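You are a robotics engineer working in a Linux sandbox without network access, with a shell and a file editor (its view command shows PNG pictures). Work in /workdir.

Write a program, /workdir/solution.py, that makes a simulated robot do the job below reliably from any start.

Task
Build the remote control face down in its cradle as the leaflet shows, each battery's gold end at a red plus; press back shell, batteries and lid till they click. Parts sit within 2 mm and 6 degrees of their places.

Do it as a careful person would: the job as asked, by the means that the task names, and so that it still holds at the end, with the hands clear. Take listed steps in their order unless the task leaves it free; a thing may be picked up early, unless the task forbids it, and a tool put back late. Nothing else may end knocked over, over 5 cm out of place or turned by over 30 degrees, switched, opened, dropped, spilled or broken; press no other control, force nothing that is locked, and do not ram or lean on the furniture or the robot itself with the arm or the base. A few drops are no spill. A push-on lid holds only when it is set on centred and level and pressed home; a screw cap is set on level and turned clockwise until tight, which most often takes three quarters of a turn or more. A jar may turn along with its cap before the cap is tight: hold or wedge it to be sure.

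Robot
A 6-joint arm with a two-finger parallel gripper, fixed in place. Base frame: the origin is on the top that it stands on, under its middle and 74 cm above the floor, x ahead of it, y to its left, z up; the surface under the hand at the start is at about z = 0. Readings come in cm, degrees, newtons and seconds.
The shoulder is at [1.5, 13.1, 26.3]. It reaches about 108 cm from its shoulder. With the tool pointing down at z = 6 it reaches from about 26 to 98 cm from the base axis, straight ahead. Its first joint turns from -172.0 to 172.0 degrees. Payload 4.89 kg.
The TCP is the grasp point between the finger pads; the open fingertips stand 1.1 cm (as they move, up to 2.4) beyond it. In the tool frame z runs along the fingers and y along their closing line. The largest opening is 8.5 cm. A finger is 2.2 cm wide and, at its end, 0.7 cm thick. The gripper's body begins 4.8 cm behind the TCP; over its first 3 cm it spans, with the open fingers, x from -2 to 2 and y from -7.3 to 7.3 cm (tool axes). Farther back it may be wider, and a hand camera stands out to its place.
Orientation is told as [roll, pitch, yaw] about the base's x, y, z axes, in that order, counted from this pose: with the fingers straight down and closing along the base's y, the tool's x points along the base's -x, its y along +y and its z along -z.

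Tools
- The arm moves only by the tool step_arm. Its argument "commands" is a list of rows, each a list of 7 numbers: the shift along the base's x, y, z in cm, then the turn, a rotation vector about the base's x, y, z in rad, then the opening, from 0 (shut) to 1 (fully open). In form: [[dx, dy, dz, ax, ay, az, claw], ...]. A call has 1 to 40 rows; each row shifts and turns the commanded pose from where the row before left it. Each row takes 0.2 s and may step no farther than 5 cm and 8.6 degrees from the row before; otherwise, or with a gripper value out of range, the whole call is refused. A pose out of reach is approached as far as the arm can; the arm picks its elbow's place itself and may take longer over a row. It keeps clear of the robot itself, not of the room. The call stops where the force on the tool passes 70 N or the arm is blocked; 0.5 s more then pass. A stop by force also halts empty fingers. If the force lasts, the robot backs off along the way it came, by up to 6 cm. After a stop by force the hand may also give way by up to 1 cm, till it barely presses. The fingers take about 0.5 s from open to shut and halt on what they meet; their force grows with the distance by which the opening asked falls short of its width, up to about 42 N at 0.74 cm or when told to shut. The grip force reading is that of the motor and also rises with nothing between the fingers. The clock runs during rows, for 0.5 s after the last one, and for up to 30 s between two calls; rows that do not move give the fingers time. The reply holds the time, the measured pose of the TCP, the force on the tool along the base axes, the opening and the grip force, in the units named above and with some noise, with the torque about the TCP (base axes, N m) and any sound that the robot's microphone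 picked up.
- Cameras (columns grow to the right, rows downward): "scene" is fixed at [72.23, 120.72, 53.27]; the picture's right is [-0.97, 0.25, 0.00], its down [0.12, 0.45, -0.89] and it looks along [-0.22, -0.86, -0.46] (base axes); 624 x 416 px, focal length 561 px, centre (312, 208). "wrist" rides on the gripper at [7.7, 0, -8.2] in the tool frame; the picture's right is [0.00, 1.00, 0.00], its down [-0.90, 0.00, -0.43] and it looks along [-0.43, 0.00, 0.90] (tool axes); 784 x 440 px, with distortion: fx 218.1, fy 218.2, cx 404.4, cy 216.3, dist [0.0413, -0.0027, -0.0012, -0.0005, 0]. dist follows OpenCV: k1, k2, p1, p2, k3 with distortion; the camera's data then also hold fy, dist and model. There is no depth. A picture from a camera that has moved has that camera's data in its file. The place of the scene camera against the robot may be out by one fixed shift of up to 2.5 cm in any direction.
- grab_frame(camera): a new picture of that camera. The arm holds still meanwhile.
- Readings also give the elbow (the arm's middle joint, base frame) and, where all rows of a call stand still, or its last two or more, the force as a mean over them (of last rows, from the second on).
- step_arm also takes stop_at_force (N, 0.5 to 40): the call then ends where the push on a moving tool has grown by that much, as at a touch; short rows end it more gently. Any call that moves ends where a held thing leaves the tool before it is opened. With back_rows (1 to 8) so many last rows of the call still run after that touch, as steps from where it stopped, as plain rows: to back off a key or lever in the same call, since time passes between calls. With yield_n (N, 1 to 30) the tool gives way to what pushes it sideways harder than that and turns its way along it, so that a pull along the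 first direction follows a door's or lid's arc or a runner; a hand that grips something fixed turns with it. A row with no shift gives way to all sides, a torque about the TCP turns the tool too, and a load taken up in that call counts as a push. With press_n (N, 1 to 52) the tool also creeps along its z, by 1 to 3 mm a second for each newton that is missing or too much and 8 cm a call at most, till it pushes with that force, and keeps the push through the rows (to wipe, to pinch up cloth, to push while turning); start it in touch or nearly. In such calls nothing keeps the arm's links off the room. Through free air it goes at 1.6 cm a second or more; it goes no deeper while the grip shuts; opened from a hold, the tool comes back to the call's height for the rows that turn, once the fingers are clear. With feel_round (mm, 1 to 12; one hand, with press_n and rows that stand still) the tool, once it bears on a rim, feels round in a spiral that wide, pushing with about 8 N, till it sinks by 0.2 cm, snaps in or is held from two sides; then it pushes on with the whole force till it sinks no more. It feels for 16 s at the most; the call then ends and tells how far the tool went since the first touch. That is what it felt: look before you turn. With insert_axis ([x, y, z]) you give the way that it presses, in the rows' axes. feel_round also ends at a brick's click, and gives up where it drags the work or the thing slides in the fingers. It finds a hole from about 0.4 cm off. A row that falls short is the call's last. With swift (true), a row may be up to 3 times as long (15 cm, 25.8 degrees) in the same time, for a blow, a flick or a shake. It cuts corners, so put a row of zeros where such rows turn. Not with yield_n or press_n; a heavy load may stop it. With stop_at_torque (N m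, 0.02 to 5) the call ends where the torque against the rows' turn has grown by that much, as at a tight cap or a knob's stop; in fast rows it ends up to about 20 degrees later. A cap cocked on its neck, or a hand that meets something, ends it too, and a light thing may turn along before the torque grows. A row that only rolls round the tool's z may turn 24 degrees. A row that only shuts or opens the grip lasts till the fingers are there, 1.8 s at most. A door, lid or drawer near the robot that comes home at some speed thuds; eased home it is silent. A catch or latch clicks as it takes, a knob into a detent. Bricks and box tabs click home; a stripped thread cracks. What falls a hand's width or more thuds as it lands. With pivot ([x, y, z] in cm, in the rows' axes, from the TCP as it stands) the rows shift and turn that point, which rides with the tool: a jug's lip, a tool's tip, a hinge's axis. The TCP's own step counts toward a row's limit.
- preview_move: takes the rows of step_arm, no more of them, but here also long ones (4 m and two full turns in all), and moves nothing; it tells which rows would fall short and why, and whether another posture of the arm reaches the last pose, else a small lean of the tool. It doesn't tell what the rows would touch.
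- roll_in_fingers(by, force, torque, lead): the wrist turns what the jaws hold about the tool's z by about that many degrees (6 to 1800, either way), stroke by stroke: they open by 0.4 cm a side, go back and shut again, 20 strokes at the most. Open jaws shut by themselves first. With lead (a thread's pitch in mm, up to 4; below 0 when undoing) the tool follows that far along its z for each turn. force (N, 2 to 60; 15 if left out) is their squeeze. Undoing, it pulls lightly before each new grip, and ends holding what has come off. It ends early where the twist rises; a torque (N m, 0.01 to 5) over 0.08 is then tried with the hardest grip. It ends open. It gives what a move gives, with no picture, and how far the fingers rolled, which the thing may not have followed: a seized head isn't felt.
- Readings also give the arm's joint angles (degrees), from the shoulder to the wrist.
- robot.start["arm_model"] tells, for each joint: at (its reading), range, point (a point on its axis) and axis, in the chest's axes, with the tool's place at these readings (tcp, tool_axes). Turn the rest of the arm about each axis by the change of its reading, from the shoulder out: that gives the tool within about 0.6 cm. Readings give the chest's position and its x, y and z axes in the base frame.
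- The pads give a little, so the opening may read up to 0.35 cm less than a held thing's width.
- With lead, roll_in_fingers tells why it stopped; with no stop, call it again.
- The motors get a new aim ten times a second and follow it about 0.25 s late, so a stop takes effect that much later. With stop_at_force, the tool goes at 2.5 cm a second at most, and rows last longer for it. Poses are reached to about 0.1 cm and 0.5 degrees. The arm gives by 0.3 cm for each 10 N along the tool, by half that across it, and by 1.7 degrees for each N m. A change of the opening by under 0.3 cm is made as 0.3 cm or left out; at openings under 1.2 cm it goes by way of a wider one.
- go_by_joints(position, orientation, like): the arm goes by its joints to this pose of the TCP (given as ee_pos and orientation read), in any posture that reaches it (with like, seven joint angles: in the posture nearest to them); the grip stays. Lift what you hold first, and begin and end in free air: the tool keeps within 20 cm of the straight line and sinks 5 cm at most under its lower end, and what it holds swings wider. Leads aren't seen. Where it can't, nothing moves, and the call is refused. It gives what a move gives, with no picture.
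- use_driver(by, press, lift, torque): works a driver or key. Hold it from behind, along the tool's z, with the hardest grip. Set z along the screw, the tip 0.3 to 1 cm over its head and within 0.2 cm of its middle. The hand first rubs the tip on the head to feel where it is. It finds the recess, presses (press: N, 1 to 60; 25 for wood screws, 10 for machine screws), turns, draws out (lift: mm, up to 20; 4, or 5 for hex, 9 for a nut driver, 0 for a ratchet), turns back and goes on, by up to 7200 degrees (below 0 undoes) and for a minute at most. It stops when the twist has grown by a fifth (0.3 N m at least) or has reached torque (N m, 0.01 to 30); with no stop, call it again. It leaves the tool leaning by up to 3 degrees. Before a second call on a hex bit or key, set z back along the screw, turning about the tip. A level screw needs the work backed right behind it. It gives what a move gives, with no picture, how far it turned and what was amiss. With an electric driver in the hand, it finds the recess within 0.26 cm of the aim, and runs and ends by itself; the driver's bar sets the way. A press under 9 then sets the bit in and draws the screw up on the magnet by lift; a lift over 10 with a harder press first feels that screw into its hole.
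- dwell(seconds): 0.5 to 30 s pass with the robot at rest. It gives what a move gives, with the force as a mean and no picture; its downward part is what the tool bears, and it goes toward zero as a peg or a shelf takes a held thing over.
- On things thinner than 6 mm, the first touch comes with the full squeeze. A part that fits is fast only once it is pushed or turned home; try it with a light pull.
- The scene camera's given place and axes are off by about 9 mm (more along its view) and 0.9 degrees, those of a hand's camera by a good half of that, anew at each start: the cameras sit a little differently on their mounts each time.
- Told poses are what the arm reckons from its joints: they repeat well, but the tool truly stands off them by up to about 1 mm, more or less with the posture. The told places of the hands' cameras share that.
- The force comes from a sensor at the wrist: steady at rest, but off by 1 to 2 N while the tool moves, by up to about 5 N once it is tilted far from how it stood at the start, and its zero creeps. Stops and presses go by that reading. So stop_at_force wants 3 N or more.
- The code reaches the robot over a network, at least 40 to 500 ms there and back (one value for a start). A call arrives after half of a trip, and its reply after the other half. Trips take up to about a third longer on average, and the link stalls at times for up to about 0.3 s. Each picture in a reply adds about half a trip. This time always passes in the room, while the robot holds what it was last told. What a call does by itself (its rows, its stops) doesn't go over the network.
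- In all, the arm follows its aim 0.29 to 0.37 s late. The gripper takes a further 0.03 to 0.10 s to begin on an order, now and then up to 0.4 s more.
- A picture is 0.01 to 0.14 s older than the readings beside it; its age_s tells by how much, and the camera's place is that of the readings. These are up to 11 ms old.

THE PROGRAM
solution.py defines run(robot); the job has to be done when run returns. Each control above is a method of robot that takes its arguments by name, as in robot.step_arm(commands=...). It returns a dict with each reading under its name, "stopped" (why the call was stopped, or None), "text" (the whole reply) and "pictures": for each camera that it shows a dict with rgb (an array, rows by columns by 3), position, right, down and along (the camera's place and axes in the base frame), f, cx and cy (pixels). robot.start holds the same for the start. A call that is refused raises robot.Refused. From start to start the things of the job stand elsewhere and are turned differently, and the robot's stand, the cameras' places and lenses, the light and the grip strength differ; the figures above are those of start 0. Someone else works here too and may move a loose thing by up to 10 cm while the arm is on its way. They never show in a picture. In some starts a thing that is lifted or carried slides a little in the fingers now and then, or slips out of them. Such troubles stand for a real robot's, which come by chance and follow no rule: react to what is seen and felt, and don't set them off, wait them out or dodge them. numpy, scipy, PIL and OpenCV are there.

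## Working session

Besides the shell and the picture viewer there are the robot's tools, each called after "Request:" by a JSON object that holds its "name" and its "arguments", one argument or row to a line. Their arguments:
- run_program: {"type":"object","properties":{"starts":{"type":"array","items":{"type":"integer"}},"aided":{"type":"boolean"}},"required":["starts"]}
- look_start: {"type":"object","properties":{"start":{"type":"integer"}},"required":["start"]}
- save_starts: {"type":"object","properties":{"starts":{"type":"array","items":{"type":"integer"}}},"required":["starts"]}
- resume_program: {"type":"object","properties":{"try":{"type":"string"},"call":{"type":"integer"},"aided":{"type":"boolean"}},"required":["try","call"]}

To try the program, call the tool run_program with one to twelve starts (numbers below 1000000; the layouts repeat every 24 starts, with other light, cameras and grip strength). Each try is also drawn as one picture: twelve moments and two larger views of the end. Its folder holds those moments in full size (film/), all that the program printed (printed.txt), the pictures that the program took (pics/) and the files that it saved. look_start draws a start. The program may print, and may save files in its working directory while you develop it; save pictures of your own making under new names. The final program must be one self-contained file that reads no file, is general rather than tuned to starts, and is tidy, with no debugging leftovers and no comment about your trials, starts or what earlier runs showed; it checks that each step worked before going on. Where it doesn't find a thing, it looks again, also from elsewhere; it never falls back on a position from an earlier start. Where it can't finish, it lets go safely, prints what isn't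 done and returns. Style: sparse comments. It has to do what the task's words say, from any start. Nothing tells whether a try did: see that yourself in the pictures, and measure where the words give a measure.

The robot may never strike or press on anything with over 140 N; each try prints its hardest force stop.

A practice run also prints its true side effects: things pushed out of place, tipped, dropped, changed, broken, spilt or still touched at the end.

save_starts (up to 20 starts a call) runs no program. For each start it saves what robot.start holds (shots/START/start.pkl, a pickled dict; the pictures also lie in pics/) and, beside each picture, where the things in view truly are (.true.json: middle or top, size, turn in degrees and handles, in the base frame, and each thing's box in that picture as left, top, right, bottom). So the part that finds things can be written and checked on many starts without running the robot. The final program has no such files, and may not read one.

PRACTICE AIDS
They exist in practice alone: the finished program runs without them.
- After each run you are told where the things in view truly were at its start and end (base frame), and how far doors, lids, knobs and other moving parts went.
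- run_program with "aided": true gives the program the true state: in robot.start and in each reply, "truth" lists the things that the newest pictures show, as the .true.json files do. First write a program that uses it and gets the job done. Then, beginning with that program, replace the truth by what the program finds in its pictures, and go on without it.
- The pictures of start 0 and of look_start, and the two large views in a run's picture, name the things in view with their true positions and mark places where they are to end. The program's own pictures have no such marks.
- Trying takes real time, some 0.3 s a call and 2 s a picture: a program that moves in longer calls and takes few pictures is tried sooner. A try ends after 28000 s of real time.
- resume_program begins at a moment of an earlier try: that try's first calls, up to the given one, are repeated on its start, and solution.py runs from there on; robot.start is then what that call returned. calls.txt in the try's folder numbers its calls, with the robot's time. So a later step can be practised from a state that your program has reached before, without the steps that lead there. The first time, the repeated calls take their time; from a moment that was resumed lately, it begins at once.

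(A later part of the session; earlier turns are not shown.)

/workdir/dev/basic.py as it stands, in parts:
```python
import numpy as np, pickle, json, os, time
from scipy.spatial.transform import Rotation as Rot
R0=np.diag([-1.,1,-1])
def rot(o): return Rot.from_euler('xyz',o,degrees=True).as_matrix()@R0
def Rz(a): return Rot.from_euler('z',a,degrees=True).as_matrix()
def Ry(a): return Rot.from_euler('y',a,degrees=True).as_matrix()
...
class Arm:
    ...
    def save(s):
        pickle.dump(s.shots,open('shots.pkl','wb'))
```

View /workdir/tmp/a.png

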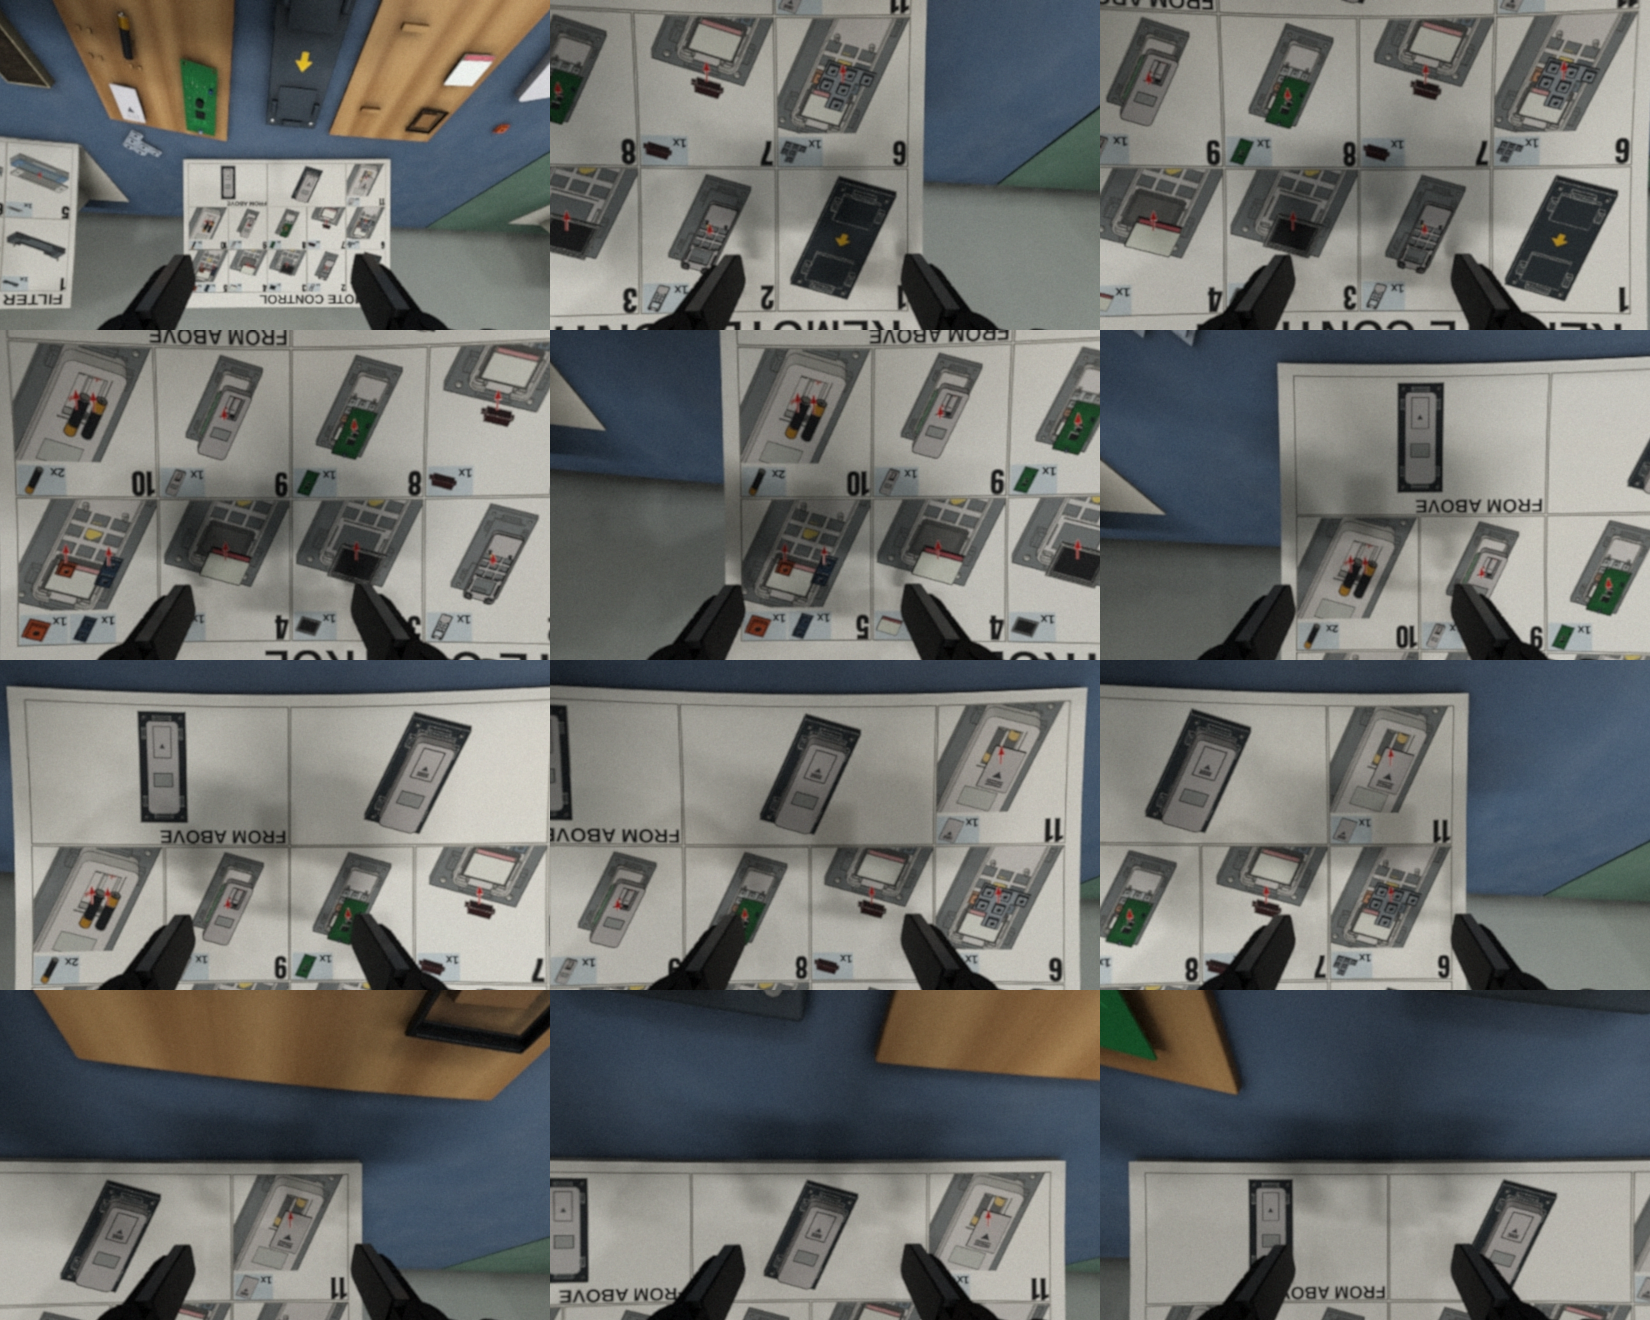

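```bash
cd /workdir; python3 -c "
import pickle, cv2, numpy as np
S=pickle.load(open('runs/004_start0/shots.pkl','rb'))
ims=[s['pictures']['wrist']['rgb'][:330,130:680,::-1] for s in S]
def z(im,k=3.4): return cv2.resize(im[::-1,::-1],None,fx=k,fy=k,interpolation=cv2.INTER_CUBIC)
a=z(ims[2][0:320,0:550]); b=z(ims[3][0:320,0:550])
g=lambda x: np.clip(255*(x/175.)**0.8,0,255).astype(np.uint8)
cv2.imwrite('tmp/a.png',g(a)); cv2.imwrite('tmp/b.png',g(b))
"
```

```text
(no output)
```

View /workdir/tmp/a.png

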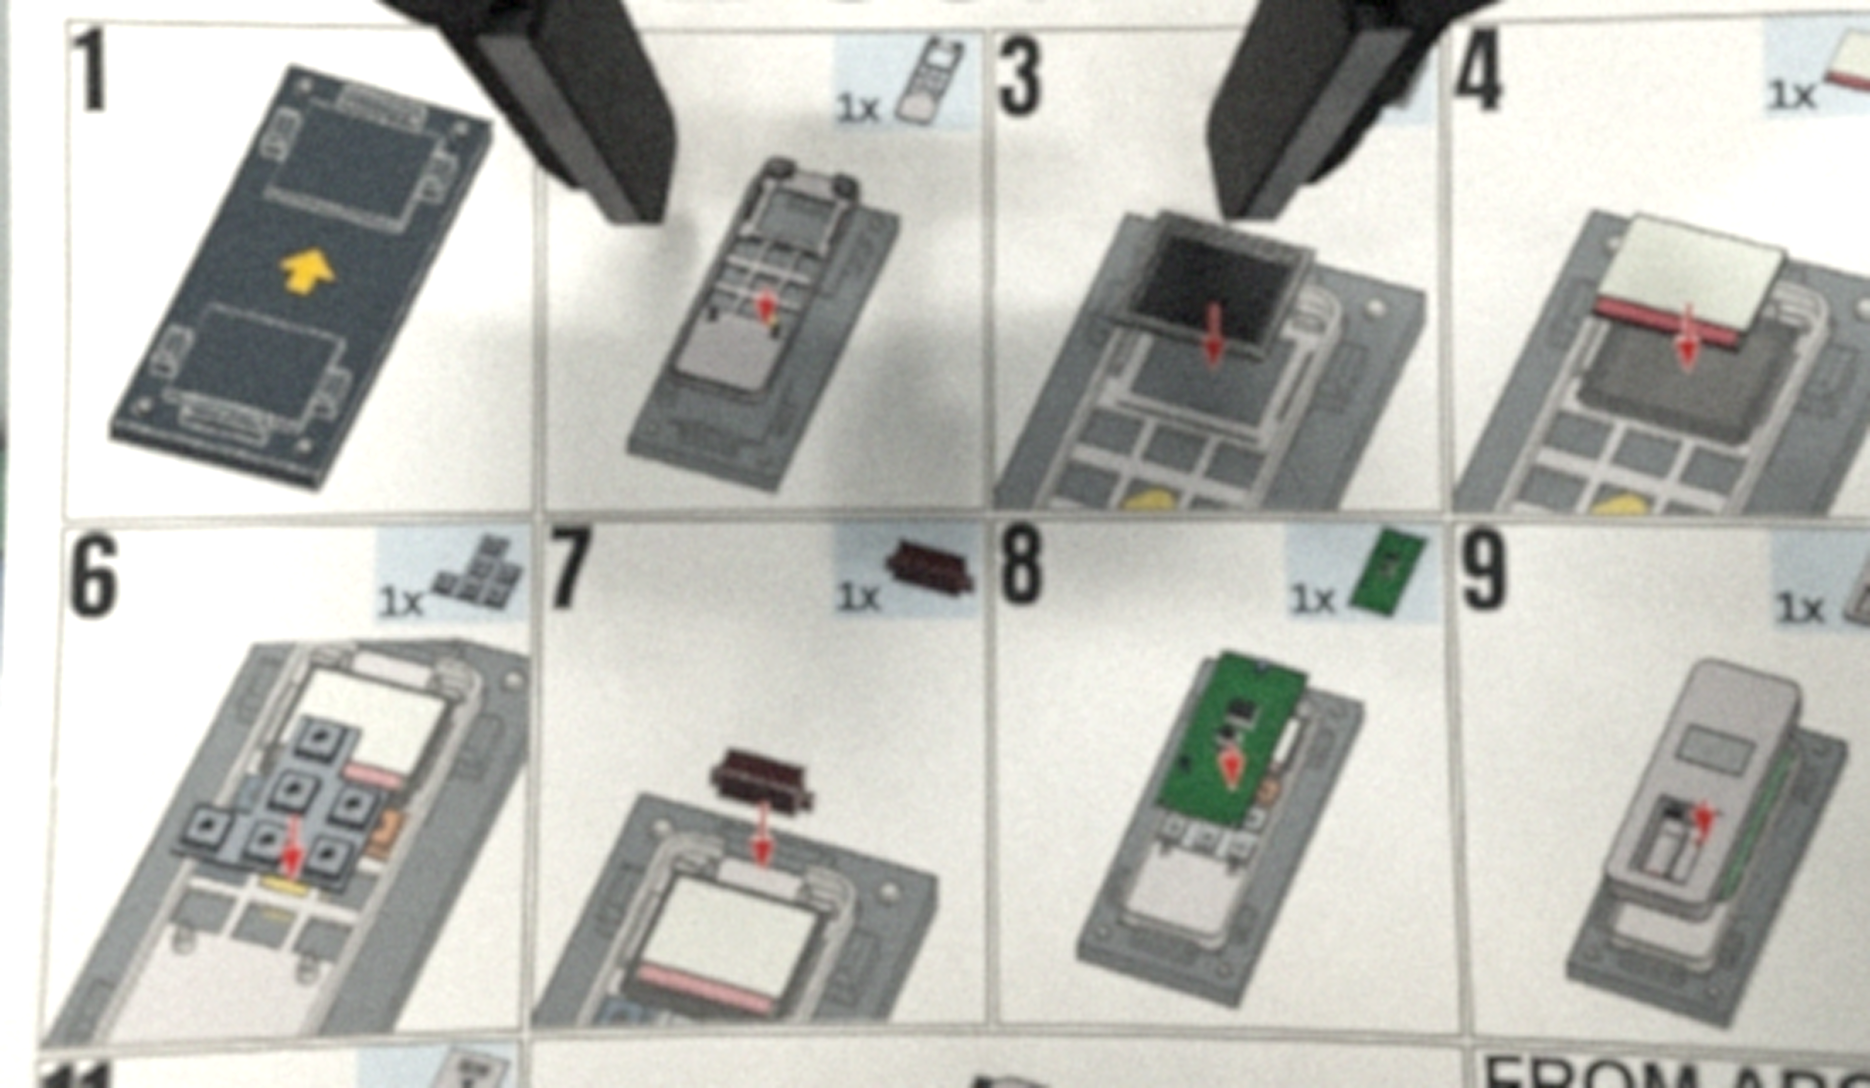

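View /workdir/tmp/b.png

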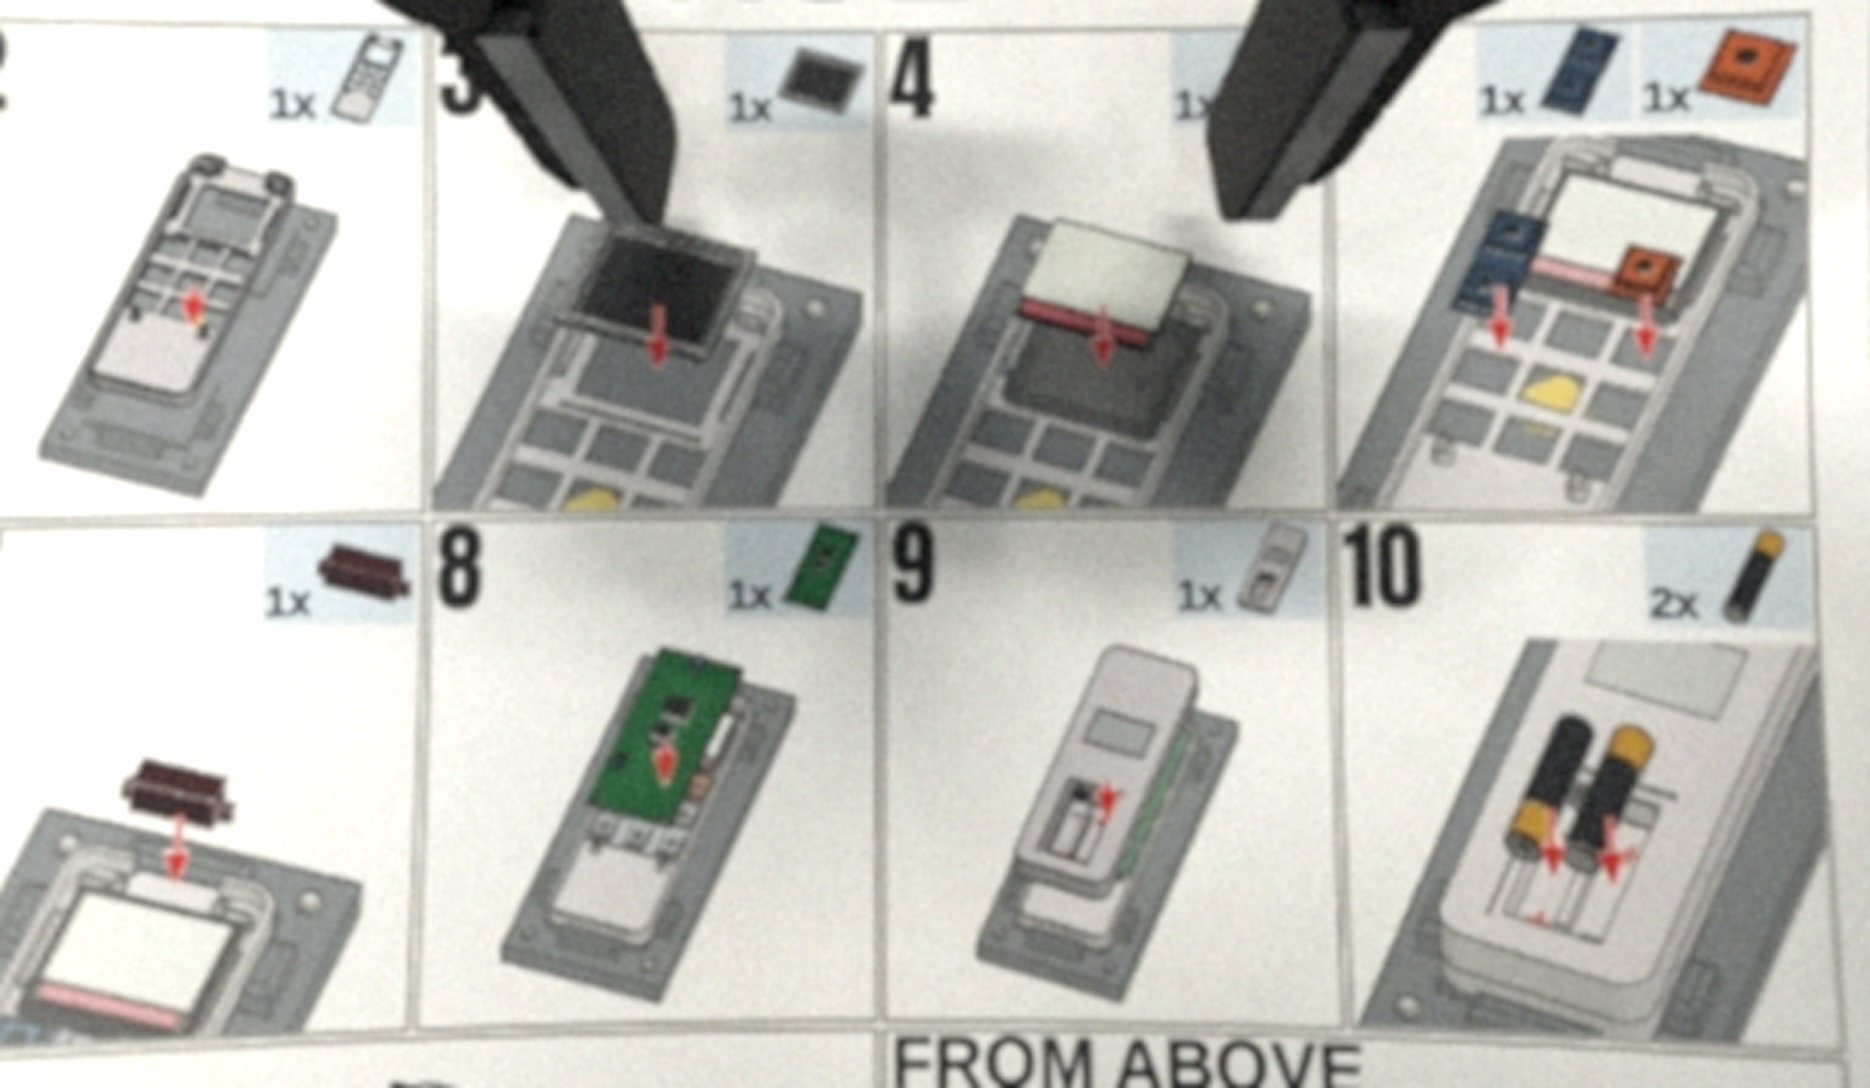

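Request:
{"name": "save_starts", "arguments": {
  "starts": [24,48,72,96,120,144,168,192,216,240]
}}

```text
shots/24: start.pkl, pics/000_scene.true.json, pics/000_wrist.true.json
shots/48: start.pkl, pics/000_scene.true.json, pics/000_wrist.true.json
shots/72: start.pkl, pics/000_scene.true.json, pics/000_wrist.true.json
shots/96: start.pkl, pics/000_scene.true.json, pics/000_wrist.true.json
shots/120: start.pkl, pics/000_scene.true.json, pics/000_wrist.true.json
shots/144: start.pkl, pics/000_scene.true.json, pics/000_wrist.true.json
shots/168: start.pkl, pics/000_scene.true.json, pics/000_wrist.true.json
shots/192: start.pkl, pics/000_scene.true.json, pics/000_wrist.true.json
shots/216: start.pkl, pics/000_scene.true.json, pics/000_wrist.true.json
shots/240: start.pkl, pics/000_scene.true.json, pics/000_wrist.true.json
```

```bash
cd /workdir; python3 -c "
import pickle, cv2, numpy as np, json
ims=[]
for s in [0,24, 48, 72, 96, 120, 144, 168, 192, 216, 240,2]:
    d=pickle.load(open(f'shots/{s}/start.pkl','rb'))
    im=d['pictures']['wrist']['rgb']
    g=cv2.cvtColor(im,cv2.COLOR_RGB2GRAY).astype(np.float32)
    gx=np.hypot(cv2.Sobel(g,-1,1,0),cv2.Sobel(g,-1,0,1))
    n=np.median(np.abs(cv2.Laplacian(g,-1)))
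    t=json.load(open(f'shots/{s}/pics/000_scene.true.json'))['things']
    print(s,round(float(np.percentile(gx,99.7)/np.percentile(g,98)),2),n,im.reshape(-1,3).mean(0).round(),d['ee_pos'],[(x['centre'],x['yaw']) for x in t if x['name'] in('front shell','power key')], d['pictures']['wrist']['position'])
    ims.append(im[20:340,200:600,::-1])
cv2.imwrite('tmp/a.png',np.vstack([np.hstack(ims[i:i+4]) for i in (0,4,8)]))
"
```

```text
0 1.92 4.0 [ 93. 100. 103.] [44.47, 27.32, 30.23] [([54.9, 52.3, 0.6], 115.0), ([86.7, 50.8, 0.4], 141.0)] [36.84 27.34 38.35]
24 2.5 3.0 [91. 91. 88.] [51.24, 5.57, 29.17] [([54.9, 52.3, 0.6], 115.0), ([86.7, 50.7, 0.4], 141.0)] [43.59  5.58 37.27]
48 2.55 2.0 [103. 109. 109.] [20.94, 51.35, 29.71] [([54.9, 52.3, 0.6], 115.0), ([86.7, 50.7, 0.4], 141.0)] [13.3  51.34 37.83]
72 2.21 4.0 [ 95. 100. 100.] [63.36, -10.68, 25.37] [([54.9, 52.3, 0.6], 115.0), ([86.7, 50.8, 0.4], 141.0)] [ 55.69 -10.66  33.47]
96 2.06 3.0 [102. 108. 113.] [33.36, 31.12, 27.07] [([54.9, 52.3, 0.6], 115.0), ([86.7, 50.7, 0.4], 141.0)] [25.63 31.06 35.2 ]
120 1.77 3.0 [86. 90. 90.] [27.51, 37.91, 26.14] [([54.9, 52.3, 0.6], 115.0), ([86.7, 50.7, 0.4], 141.0)] [19.84 37.89 34.24]
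144 2.62 3.0 [102. 105. 103.] [55.26, 9.16, 24.85] [([54.9, 52.3, 0.6], 115.0), ([86.7, 50.7, 0.4], 141.0)] [47.5   9.18 32.96]
168 2.11 2.0 [ 93.  99. 100.] [32.45, 42.14, 32.03] [([54.9, 52.3, 0.6], 115.0), ([86.7, 50.7, 0.4], 141.0)] [24.81 42.14 40.15]
192 2.06 4.0 [ 93. 104. 111.] [22.6, 53.83, 30.97] [([54.9, 52.3, 0.6], 115.0), ([86.7, 50.7, 0.4], 141.0)] [14.89 53.8  39.08]
216 3.08 5.0 [109. 109. 109.] [51.3, -7.53, 34.13] [([54.9, 52.3, 0.6], 115.0), ([86.7, 50.8, 0.4], 141.0)] [43.59 -7.48 42.27]
240 2.22 5.0 [102. 111. 114.] [31.51, 52.65, 30.67] [([54.9, 52.3, 0.6], 115.0), ([86.7, 50.7, 0.4], 141.0)] [23.76 52.63 38.77]
2 2.78 3.0 [94. 98. 95.] [32.76, 38.78, 33.57] [([64.6, 31.0, 2.0], 64.0), ([65.9, 25.9, 1.2], 57.0)] [25.11 38.8  41.69]
```

View /workdir/tmp/a.png

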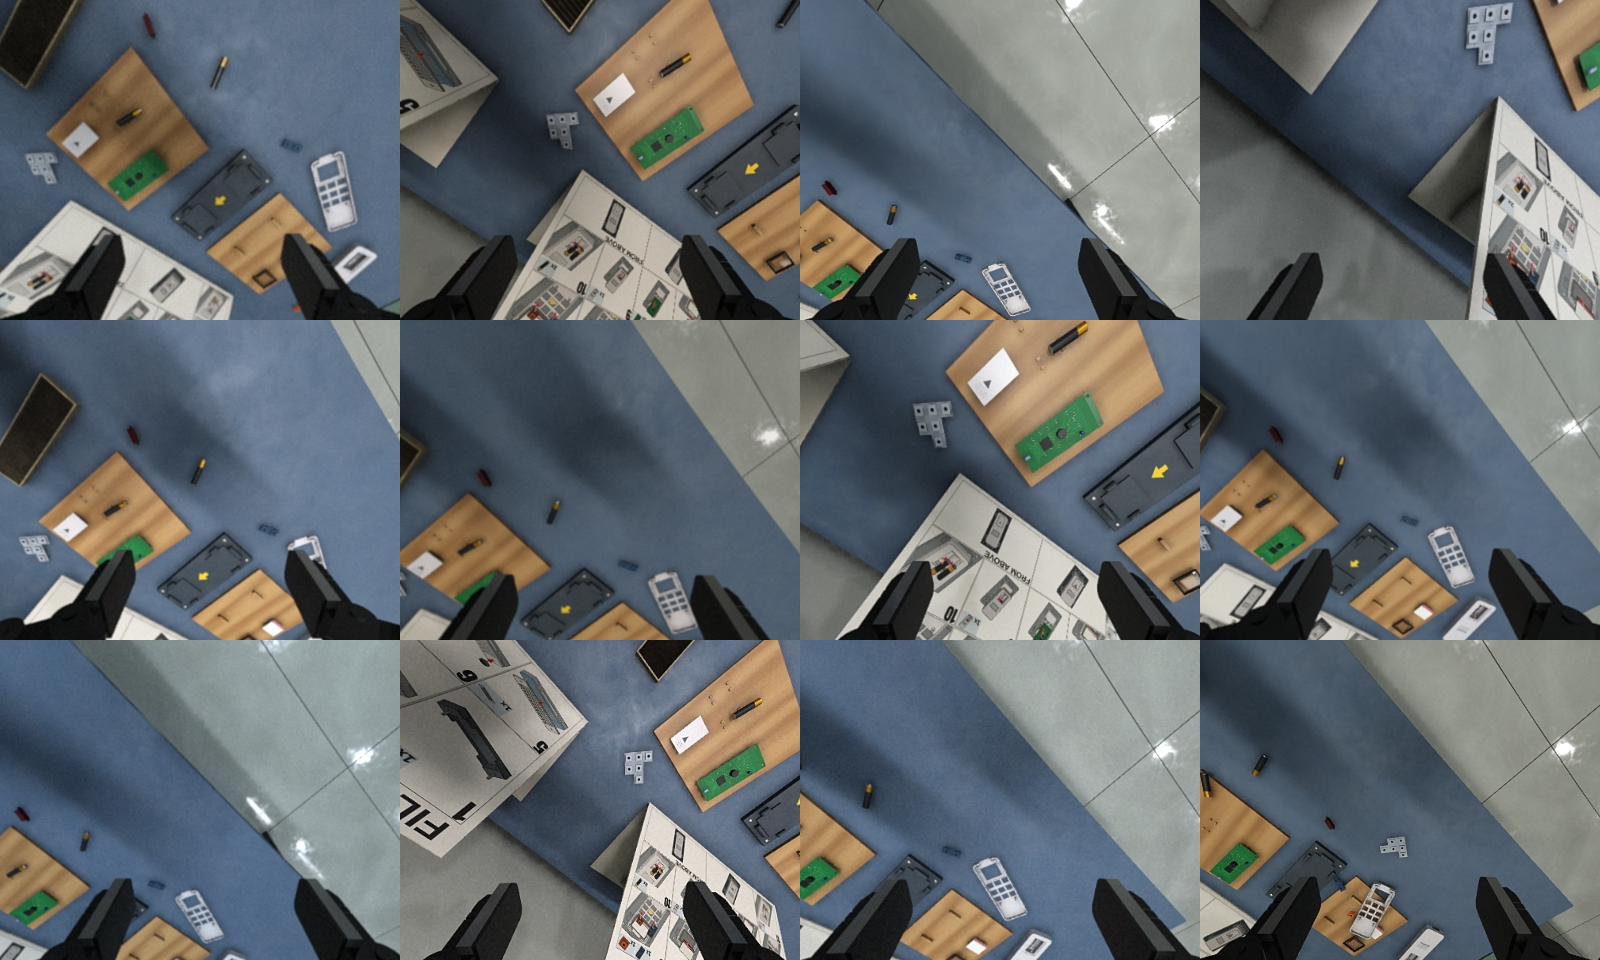

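```bash
cd /workdir; cat >> dev/basic.py <<'EOF'
CAM=np.array([7.7,0,-8.2])
def j1_of(p):
    return np.degrees(np.arctan2(p[1],p[0])-np.arcsin(13.3/np.hypot(p[0],p[1])))
def wrap(a): return (a+180)%360-180
class Arm2(Arm):
    yaw=0.; th=0.
    def to(s,p,yaw=None,th=None,g=None,hold=2,step=4.5,**kw):
        p=np.array(p,float); yaw=s.yaw if yaw is None else yaw; th=s.th if th is None else th
        if g is not None: s.g=g
        n=int(max(1,np.ceil(np.linalg.norm(p-s.p)/step),np.ceil(np.hypot(yaw-s.yaw,th-s.th)/8)))
        rows=[]; p0,y0,t0=s.p,s.yaw,s.th
        for i in range(1,n+1):
            t=i/n; R=Rz(y0+(yaw-y0)*t)@Ry(-(t0+(th-t0)*t))@R0
            rows.append([*((p-p0)/n),*Rot.from_matrix(R@s.R.T).as_rotvec(),s.g]); s.R=R
        rows+=[[0,0,0,0,0,0,s.g]]*hold
        s.p,s.yaw,s.th=p,yaw,th
        while rows:
            s.last=s.r.step_arm(commands=[[float(x) for x in r] for r in rows[:40]],**kw); rows=rows[40:]
            if s.last['stopped']: print('STOP',s.last['stopped']); break
        return s.last
    def shot(s,tag,cam='wrist'):
        r=super().shot(tag,cam); r['ee_pos']=s.last['ee_pos']; r['orientation']=s.last['orientation']; r['width']=s.last['width']; r['joints']=s.last['joint angles']; return r
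EOF
cat > solution.py <<'EOF'
import sys; sys.path.insert(0,'/workdir/dev')
from basic import *
def clear(p,R):
    pts=[(0,y,1.1) for y in(-5,5)]+[(0,y,-5) for y in (-7.5,7.5)]+[(11,y,z) for y in(-3,3) for z in(-7,-12)]+[(x,y,z) for x in(-7,7) for y in(-7,7) for z in(-18,-26)]
    W=p+np.array(pts)@R.T
    for c,yaw,hw in (((76.6,12.1,0),-129,23),((45,-22,0),-129,18)):
        q=(W-c)@Rz(yaw)
        if np.any((abs(q[:,0])<hw)&(q[:,1]>-9.65+q[:,2]*.62-1.5)&(q[:,2]<29)): return False
    if np.any(np.hypot(W[:,0],W[:,1])<21): return False
    return True
def run(robot):
    T=robot.start['truth']
    a=Arm2(robot); a.R=R0
    tg=[('front',(54.9,52.3,.6),115),('back',(74.5,57.9,1.2),-119),('power',(86.7,50.8,.4),141),('frame',(75.5,41.2,1.7),-138),('disp',(70.2,46.4,1.7),-133),
        ('cradle',(57,27.5,1.2),-137),('rocker',(45.6,42.7,.4),-23),('batt',(34.6,29.8,.5),65),('ir',(29.1,20,.6),19),('pcb',(50.6,15.6,2),-144),('lid',(44.3,7.2,1.7),-142),('mat',(49.6,-.7,.4),-86)]
    a.to([50,20,25])
    for name,c,oy in tg:
        c=np.array(c); j=j1_of(c)
        ys=sorted(j+wrap(oy+k*90-j) for k in range(4))
        if abs(a.yaw-ys[0])>abs(a.yaw-ys[-1]): ys=ys[::-1]
        for y in ys:
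            if abs(y-j)>160: continue
            Ro=Rz(oy); offs=[0]
            if name in('front','back','cradle'): offs=[-5,5]
            views=[(0,max(c[2]+9.3,11.2),8,o) for o in ([0] if len(offs)==1 else [-5,0,5])]+[(35,c[2]+5.5,35,o) for o in offs]
            for th,h,ang,o in views:
                cc=c+Ro@np.array([0,o,0])
                R=Rz(y)@Ry(-th)@R0
                cam=cc-Rz(y)@np.array([np.tan(np.radians(ang))*(h-c[2]),0,0]); cam[2]=h
                p=cam-R@CAM
                if not clear(p,R) or np.hypot(*p[:2])>95: continue
                if th and abs(y-j)>140: continue
                if abs(y-a.yaw)>5 or np.linalg.norm(p-a.p)>14:
                    a.to(a.p+[0,0,6],th=0,hold=0); a.to(p+[0,0,6],y,0,hold=0)
                else: a.to(a.p+[0,0,1.5],hold=0)
                r=a.to(p,y,th,hold=3)
                err=np.linalg.norm(np.array(r['ee_pos'])-p)
                if err>.3: print(name,y,th,'err',err)
                a.shot(f'{name}_{round(wrap(y-oy))}_{th}_{o}')
    a.to(a.p+[0,0,15],th=0)
    a.save()
EOF
```

```text
(no output)
```

Request:
{"name": "run_program", "arguments": {
  "starts": [216],
  "aided": true
}}

```text
start 216: the program ran to its end; ended at 409 s after 323 calls; force stops 0; side effects: none; picture: runs/006_start216/film.png
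truly, at the start (base frame, cm): front shell middle [54.9, 52.3, 0.6], turned 115.0 degrees; display frame middle [75.5, 41.2, 1.7], turned -138.0 degrees; display middle [70.2, 46.4, 1.7], turned -133.0 degrees; key mat middle [49.6, -0.7, 0.4], turned -86.0 degrees; temperature rocker middle [45.6, 42.7, 0.4], turned -23.0 degrees; power key middle [86.7, 50.8, 0.4], turned 141.0 degrees; infrared window middle [29.1, 20.0, 0.6], turned 19.0 degrees; circuit board middle [50.6, 15.6, 2.1], turned -144.0 degrees; back shell middle [74.5, 57.9, 0.8], turned -119.0 degrees; black battery middle [40.7, 15.6, 1.5], turned 28.0 degrees; black battery middle [34.6, 29.8, 0.5], turned 65.0 degrees; battery lid middle [44.3, 7.2, 1.7], turned -142.0 degrees; filter cassette leaflet middle [34.1, -31.3, 13.3], turned -135.0 degrees; parts board middle [44.7, 14.8, 0.8], turned -142.0 degrees; remote control leaflet middle [76.6, 12.1, 13.3], turned -129.0 degrees; clogged filter middle [29.3, 5.4, 0.8], turned -45.0 degrees
truly, at the end (base frame, cm): front shell middle [54.9, 52.3, 0.6], turned 115.0 degrees; display frame middle [75.5, 41.2, 1.7], turned -138.0 degrees; display middle [70.2, 46.4, 1.7], turned -133.0 degrees; key mat middle [49.6, -0.7, 0.4], turned -86.0 degrees; temperature rocker middle [45.6, 42.7, 0.4], turned -23.0 degrees; power key middle [86.7, 50.8, 0.4], turned 141.0 degrees; infrared window middle [29.1, 20.0, 0.6], turned 19.0 degrees; circuit board middle [50.6, 15.6, 2.1], turned -144.0 degrees; back shell middle [74.5, 57.9, 0.8], turned -119.0 degrees; black battery middle [40.7, 15.6, 1.5], turned 28.0 degrees; black battery middle [34.6, 29.8, 0.5], turned 65.0 degrees; battery lid middle [44.3, 7.2, 1.7], turned -142.0 degrees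; parts board middle [44.7, 14.8, 0.8], turned -142.0 degrees; remote control leaflet middle [76.6, 12.1, 13.3], turned -129.0 degrees; clogged filter middle [29.3, 5.4, 0.8], turned -45.0 degrees; black thumb nut middle [19.4, -2.4, 5.0], turned -135.0 degrees
5934665379
disp -43.0 35 err 5.225234266970558
disp -133.0 0 err 5.21812048464268
cradle -137.0 0 err 5.2010965913093345
cradle -137.0 0 err 5.195848822120958
cradle -137.0 0 err 5.224128911120151
cradle -47.00000000000001 0 err 5.270595127096197
cradle -47.00000000000001 0 err 5.223079815656875
cradle -47.00000000000001 0 err 5.284419044764107
cradle -47.00000000000001 35 err 5.260488484004855
cradle -47.00000000000001 35 err 5.260068058345254
cradle 42.99999999999999 0 err 5.251931061076219
cradle 42.99999999999999 0 err 5.215260759706536
cradle 42.99999999999999 0 err 5.273142482355623
cradle 42.99999999999999 35 err 5.2456571718686344
cradle 42.99999999999999 35 err 5.2372362624361415
cradle 133.00000000000003 0 err 5.262835008926682
cradle 133.00000000000003 0 err 5.227059094407649
cradle 133.00000000000003 0 err 5.284449241327956
cradle 133.00000000000003 35 err 5.272100099162117
cradle 133.00000000000003 35 err 5.264824488228764
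rocker 157.0 0 err 5.293659917902316
rocker 157.0 35 err 5.243159457408447
rocker 67.00000000000001 0 err 5.267986422722955
rocker 67.00000000000001 35 err 5.269858571906326
rocker -23.0 0 err 5.215341693767402
rocker -23.0 35 err 5.2484456322922535
rocker -112.99999999999999 0 err 5.263373714177562
batt -115.0 0 err 5.284945647893505
batt -115.0 35 err 5.219199374130431
batt -25.000000000000007 0 err 5.253647744470721
batt -25.000000000000007 35 err 5.248287461442254
batt 65.0 0 err 5.1915183595646175
batt 65.0 35 err 5.218132321305798
batt 155.0 0 err 5.2158119331721435
batt 155.0 35 err 5.213708069697834
ir 109.0 0 err 5.195849424757127
ir 109.0 35 err 4.9355055889633395
ir 19.000000000000004 0 err 4.920125677517667
ir -71.0 0 err 8.347977054966357
ir -71.0 35 err 8.388582135317398
pcb -144.0 0 err 8.381910945711317
pcb -54.00000000000001 0 err 8.389130866087577
pcb -54.00000000000001 35 err 8.370736213701576
pcb 35.99999999999999 0 err 8.464239663615603
pcb 35.99999999999999 35 err 8.481407606194468
pcb 126.00000000000001 0 err 8.524549258251236
pcb 126.00000000000001 35 err 8.52167106854551
lid 127.99999999999996 0 err 8.54406303409547
lid 127.99999999999996 35 err 8.550324827310394
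lid 38.000000000000014 0 err 8.499089359994406
lid 38.000000000000014 35 err 8.484742278063612
lid -51.999999999999986 0 err 8.4400676661798
lid -51.999999999999986 35 err 8.391173333421133
lid -142.0 0 err 12.660083956536386
lid -142.0 35 err 12.693235159648552
mat -176.0 0 err 12.709260360485
mat 4.000000000000007 0 err 12.690665217728732
```

```bash
cd /workdir; head -12 runs/006_start216/printed.txt; python3 -c "
import pickle
S=pickle.load(open('runs/006_start216/shots.pkl','rb'))
for i,s in enumerate(S): print(i,s['tag'],s['ee_pos'],s['orientation'],s['joints'][-1]) if i<44 else print(i,s['tag'],end='; ')
"
```

```text
back 151.00000000000003 35 err 5.080372401611771
back -29.000000000000007 0 err 5.182177201574763
back -119.0 0 err 5.164690242792914
back -119.0 0 err 5.234506195960424
back -119.0 0 err 5.202129032801667
power -129.0 0 err 5.154727374029008
frame -138.0 0 err 5.180339878838924
frame -47.99999999999999 0 err 5.199504272946887
frame -47.99999999999999 35 err 5.170580103220066
frame 42.00000000000001 0 err 5.248504985137502
frame 42.00000000000001 35 err 5.256327504701274
frame 131.99999999999997 0 err 5.206567555877741
0 front_-180_0_-5 [61.99, 48.84, 3.1] [-0.1, 0.1, -65.0] 95.7
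1 front_-180_0_0 [57.52, 46.66, 3.07] [-0.1, 0.1, -65.0] 96.0
2 front_-180_0_5 [52.98, 44.53, 3.13] [-0.1, 0.1, -65.0] 96.5
3 front_-180_35_-5 [62.39, 47.92, 3.93] [0.2, -35.1, -65.1] 108.5
4 front_-180_35_5 [53.32, 43.63, 3.9] [0.2, -35.0, -65.1] 111.1
5 front_-90_0_-5 [64.98, 57.02, 3.07] [0.0, 0.0, 24.8] 9.8
6 front_-90_0_0 [60.47, 54.87, 3.06] [0.0, 0.0, 24.8] 10.4
7 front_-90_0_5 [55.95, 52.74, 3.07] [0.0, 0.0, 24.8] 11.1
8 front_-90_35_-5 [65.72, 57.38, 3.82] [0.0, -35.0, 24.9] 9.6
9 front_-90_35_5 [56.75, 53.19, 3.86] [0.0, -35.0, 24.9] 11.2
10 front_0_0_-5 [56.73, 60.02, 2.98] [0.1, 0.0, 114.8] -74.8
11 front_0_0_0 [52.18, 57.92, 3.0] [0.1, 0.0, 114.7] -73.7
12 front_0_0_5 [47.67, 55.75, 3.01] [0.1, 0.0, 114.8] -72.6
13 front_0_35_-5 [56.24, 60.85, 3.83] [0.1, -35.0, 114.8] -83.3
14 front_0_35_5 [47.22, 56.62, 3.87] [0.0, -35.0, 114.8] -82.3
15 back_-90_0_-5 [64.54, 63.31, 3.01] [-0.2, 0.0, 151.0] -112.7
16 back_-90_0_0 [68.93, 60.87, 3.03] [-0.2, 0.1, 151.1] -115.8
17 back_-90_0_5 [73.26, 58.51, 3.03] [-0.2, 0.1, 151.1] -118.7
18 back_-90_35_-5 [63.8, 63.76, 4.45] [-0.1, -35.0, 151.2] -125.7
19 back_-90_35_5 [68.11, 61.19, 5.12] [-0.3, -34.9, 151.2] -128.5
20 back_90_0_-5 [71.06, 59.58, 3.79] [-0.1, 0.1, -28.9] 62.7
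21 back_0_0_-5 [62.57, 57.23, 3.75] [-0.2, 0.2, -119.0] 154.7
22 back_0_0_0 [66.89, 54.85, 3.77] [-0.2, 0.2, -119.0] 151.6
23 back_0_0_5 [71.29, 52.41, 3.76] [-0.2, 0.2, -119.0] 148.5
24 power_90_0_0 [78.31, 48.39, 3.77] [-0.1, 0.1, -129.0] 153.9
25 frame_0_0_0 [66.26, 39.38, 3.74] [-0.3, 0.0, -137.9] 160.3
26 frame_90_0_0 [75.24, 38.93, 3.75] [-0.3, 0.3, -48.3] 67.9
27 frame_90_35_0 [75.78, 38.28, 5.69] [0.0, -34.8, -48.1] 74.1
28 frame_-180_0_0 [75.65, 47.91, 3.75] [-0.2, 0.3, 42.0] -16.5
29 frame_-180_35_0 [76.25, 48.46, 5.7] [-0.2, -34.8, 42.0] -16.2
30 frame_-90_0_0 [66.68, 48.32, 3.77] [-0.5, 0.1, 131.7] -103.2
31 frame_-90_35_0 [66.15, 48.9, 5.62] [-0.2, -34.7, 132.0] -116.7
32 disp_-90_0_0 [60.96, 53.15, 3.7] [-0.1, 0.1, 137.0] -103.0
33 disp_-90_35_0 [60.41, 53.69, 5.68] [-0.2, -35.0, 137.1] -116.8
34 disp_-180_0_0 [69.99, 53.43, 3.7] [-0.3, 0.3, 47.0] -16.3
35 disp_-180_35_0 [70.5, 54.06, 5.59] [-0.3, -35.0, 47.0] -16.0
36 disp_90_0_0 [70.24, 44.49, 3.69] [-0.1, -0.1, -43.0] 67.9
37 disp_90_35_0 [70.87, 43.95, 5.63] [0.0, -34.9, -43.1] 74.7
38 disp_0_0_0 [61.27, 44.15, 3.62] [-0.1, 0.2, -133.0] 160.6
39 cradle_0_0_-5 [44.42, 29.27, 3.64] [-0.1, 0.1, -137.0] 158.1
40 cradle_0_0_0 [47.82, 25.58, 3.65] [-0.1, 0.1, -137.0] 152.5
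41 cradle_0_0_5 [51.2, 21.93, 3.64] [-0.1, 0.1, -137.0] 147.4
42 cradle_90_0_-5 [53.21, 28.9, 3.66] [-0.3, 0.1, -47.2] 64.7
43 cradle_90_0_0 [56.68, 25.25, 3.68] [-0.4, 0.1, -47.2] 60.1
44 cradle_90_0_5; 45 cradle_90_35_-5; 46 cradle_90_35_5; 47 cradle_-180_0_-5; 48 cradle_-180_0_0; 49 cradle_-180_0_5; 50 cradle_-180_35_-5; 51 cradle_-180_35_5; 52 cradle_-90_0_-5; 53 cradle_-90_0_0; 54 cradle_-90_0_5; 55 cradle_-90_35_-5; 56 cradle_-90_35_5; 57 rocker_-180_0_0; 58 rocker_-180_35_0; 59 rocker_90_0_0; 60 rocker_90_35_0; 61 rocker_0_0_0; 62 rocker_0_35_0; 63 rocker_-90_0_0; 64 batt_-180_0_0; 65 batt_-180_35_0; 66 batt_-90_0_0; 67 batt_-90_35_0; 68 batt_0_0_0; 69 batt_0_35_0; 70 batt_90_0_0; 71 batt_90_35_0; 72 ir_90_0_0; 73 ir_90_35_0; 74 ir_0_0_0; 75 ir_-90_0_0; 76 ir_-90_35_0; 77 pcb_0_0_0; 78 pcb_90_0_0; 79 pcb_90_35_0; 80 pcb_-180_0_0; 81 pcb_-180_35_0; 82 pcb_-90_0_0; 83 pcb_-90_35_0; 84 lid_-90_0_0; 85 lid_-90_35_0; 86 lid_-180_0_0; 87 lid_-180_35_0; 88 lid_90_0_0; 89 lid_90_35_0; 90 lid_0_0_0; 91 lid_0_35_0; 92 mat_-90_0_0; 93 mat_90_0_0; 
```

```bash
cd /workdir; cat > dev/view.py <<'EOF'
import pickle, cv2, numpy as np
def proj(p,X):
    X=np.asarray(X,float)-p['position']; z=X@p['along']; x=X@p['right']/z; y=X@p['down']/z
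    k1,k2,p1,p2,_=p.get('dist',[0]*5); r=x*x+y*y; g=1+k1*r+k2*r*r
    return np.stack([p['cx']+p['f']*(x*g+2*p1*x*y+p2*(r+2*x*x)),p['cy']+p.get('fy',p['f'])*(y*g+p1*(r+2*y*y)+2*p2*x*y)],-1)
def crop(im,c,w,h,k,gam=1.0,gain=1.0):
    M=np.array([[k,0,-k*c[0]+w/2],[0,k,-k*c[1]+h/2]],float)
    o=cv2.warpAffine(im[:,:,::-1],M,(w,h),flags=cv2.INTER_CUBIC)
    return np.clip(255*(gain*o/255.)**gam,0,255).astype(np.uint8)
def sheet(ims,n,path):
    ims=list(ims)
    while len(ims)%n: ims.append(ims[0]*0)
    cv2.imwrite(path,np.vstack([np.hstack(ims[i:i+n]) for i in range(0,len(ims),n)]))
def lab(im,t):
    im=np.ascontiguousarray(im); cv2.putText(im,str(t),(4,16),0,.55,(0,255,255),1,cv2.LINE_AA); return im
EOF
cd dev; python3 -c "
from view import *
S=pickle.load(open('../runs/006_start216/shots.pkl','rb'))
sheet([lab(crop(S[i]['pictures']['wrist']['rgb'],c,900,520,k),i) for i,c,k in ((6,(404,140),2.4),(9,(370,140),3.2),(4,(404,135),3.6),(14,(404,165),3.6))],2,'../tmp/a.png')
"
```

```text
(no output)
```

View /workdir/tmp/a.png

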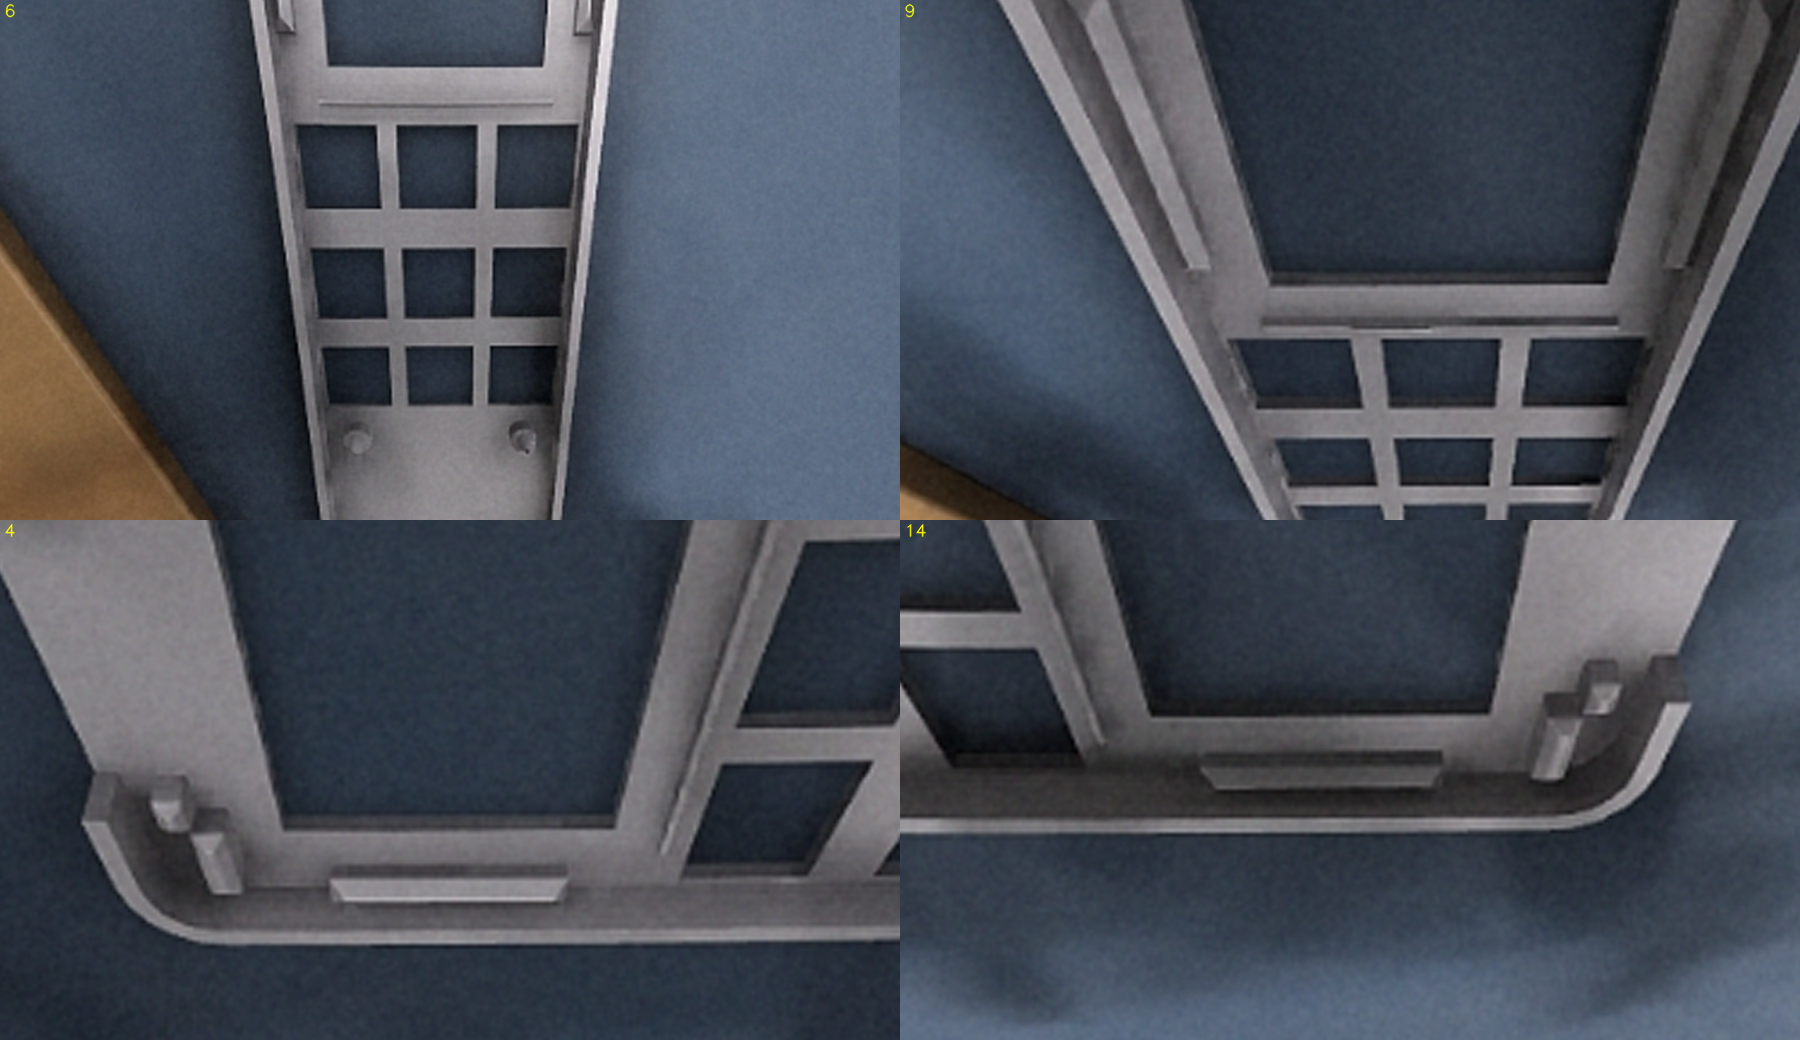

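```bash
cd /workdir
python3 - <<'EOF'
import re
s=open('dev/basic.py').read()
s=s.replace("""            if s.last['stopped']: print('STOP',s.last['stopped']); break
        return s.last
    def shot(s,tag,cam='wrist'):
        r=super()""","""            if s.last['stopped']: print('STOP',s.last['stopped']); break
        if hold>=2 and np.linalg.norm(np.array(s.last['ee_pos'])-p)>.4 or 'short' in s.last['text']:
            print('SHORT',p.round(1),yaw,th,[l for l in s.last['text'].split('\\n') if not re.match('chest|time|ft_|mean|torque|width|grip|elbow',l)])
            s.last=s.r.dwell(seconds=.5); s.p=np.array(s.last['ee_pos']); s.R=rot(s.last['orientation'])
        return s.last
    def shot(s,tag,cam='wrist'):
        r=super()""").replace("import numpy as np,","import re, numpy as np,")
open('dev/basic.py','w').write(s)
s=open('solution.py').read()
s=s.replace("tg=[('front',(54.9,52.3,.6),115),","tg=[").replace("(57,27.5,1.2),-137","(56.3,28.2,1.2),-137").replace("(45,-22,0),-129,18","(34.1,-31.3,0),-135,20")
s=s.replace("a.to([50,20,25])","a.to([50,20,25]); a.to([65,45,20])")
open('solution.py','w').write(s)
EOF
```

```text
(no output)
```

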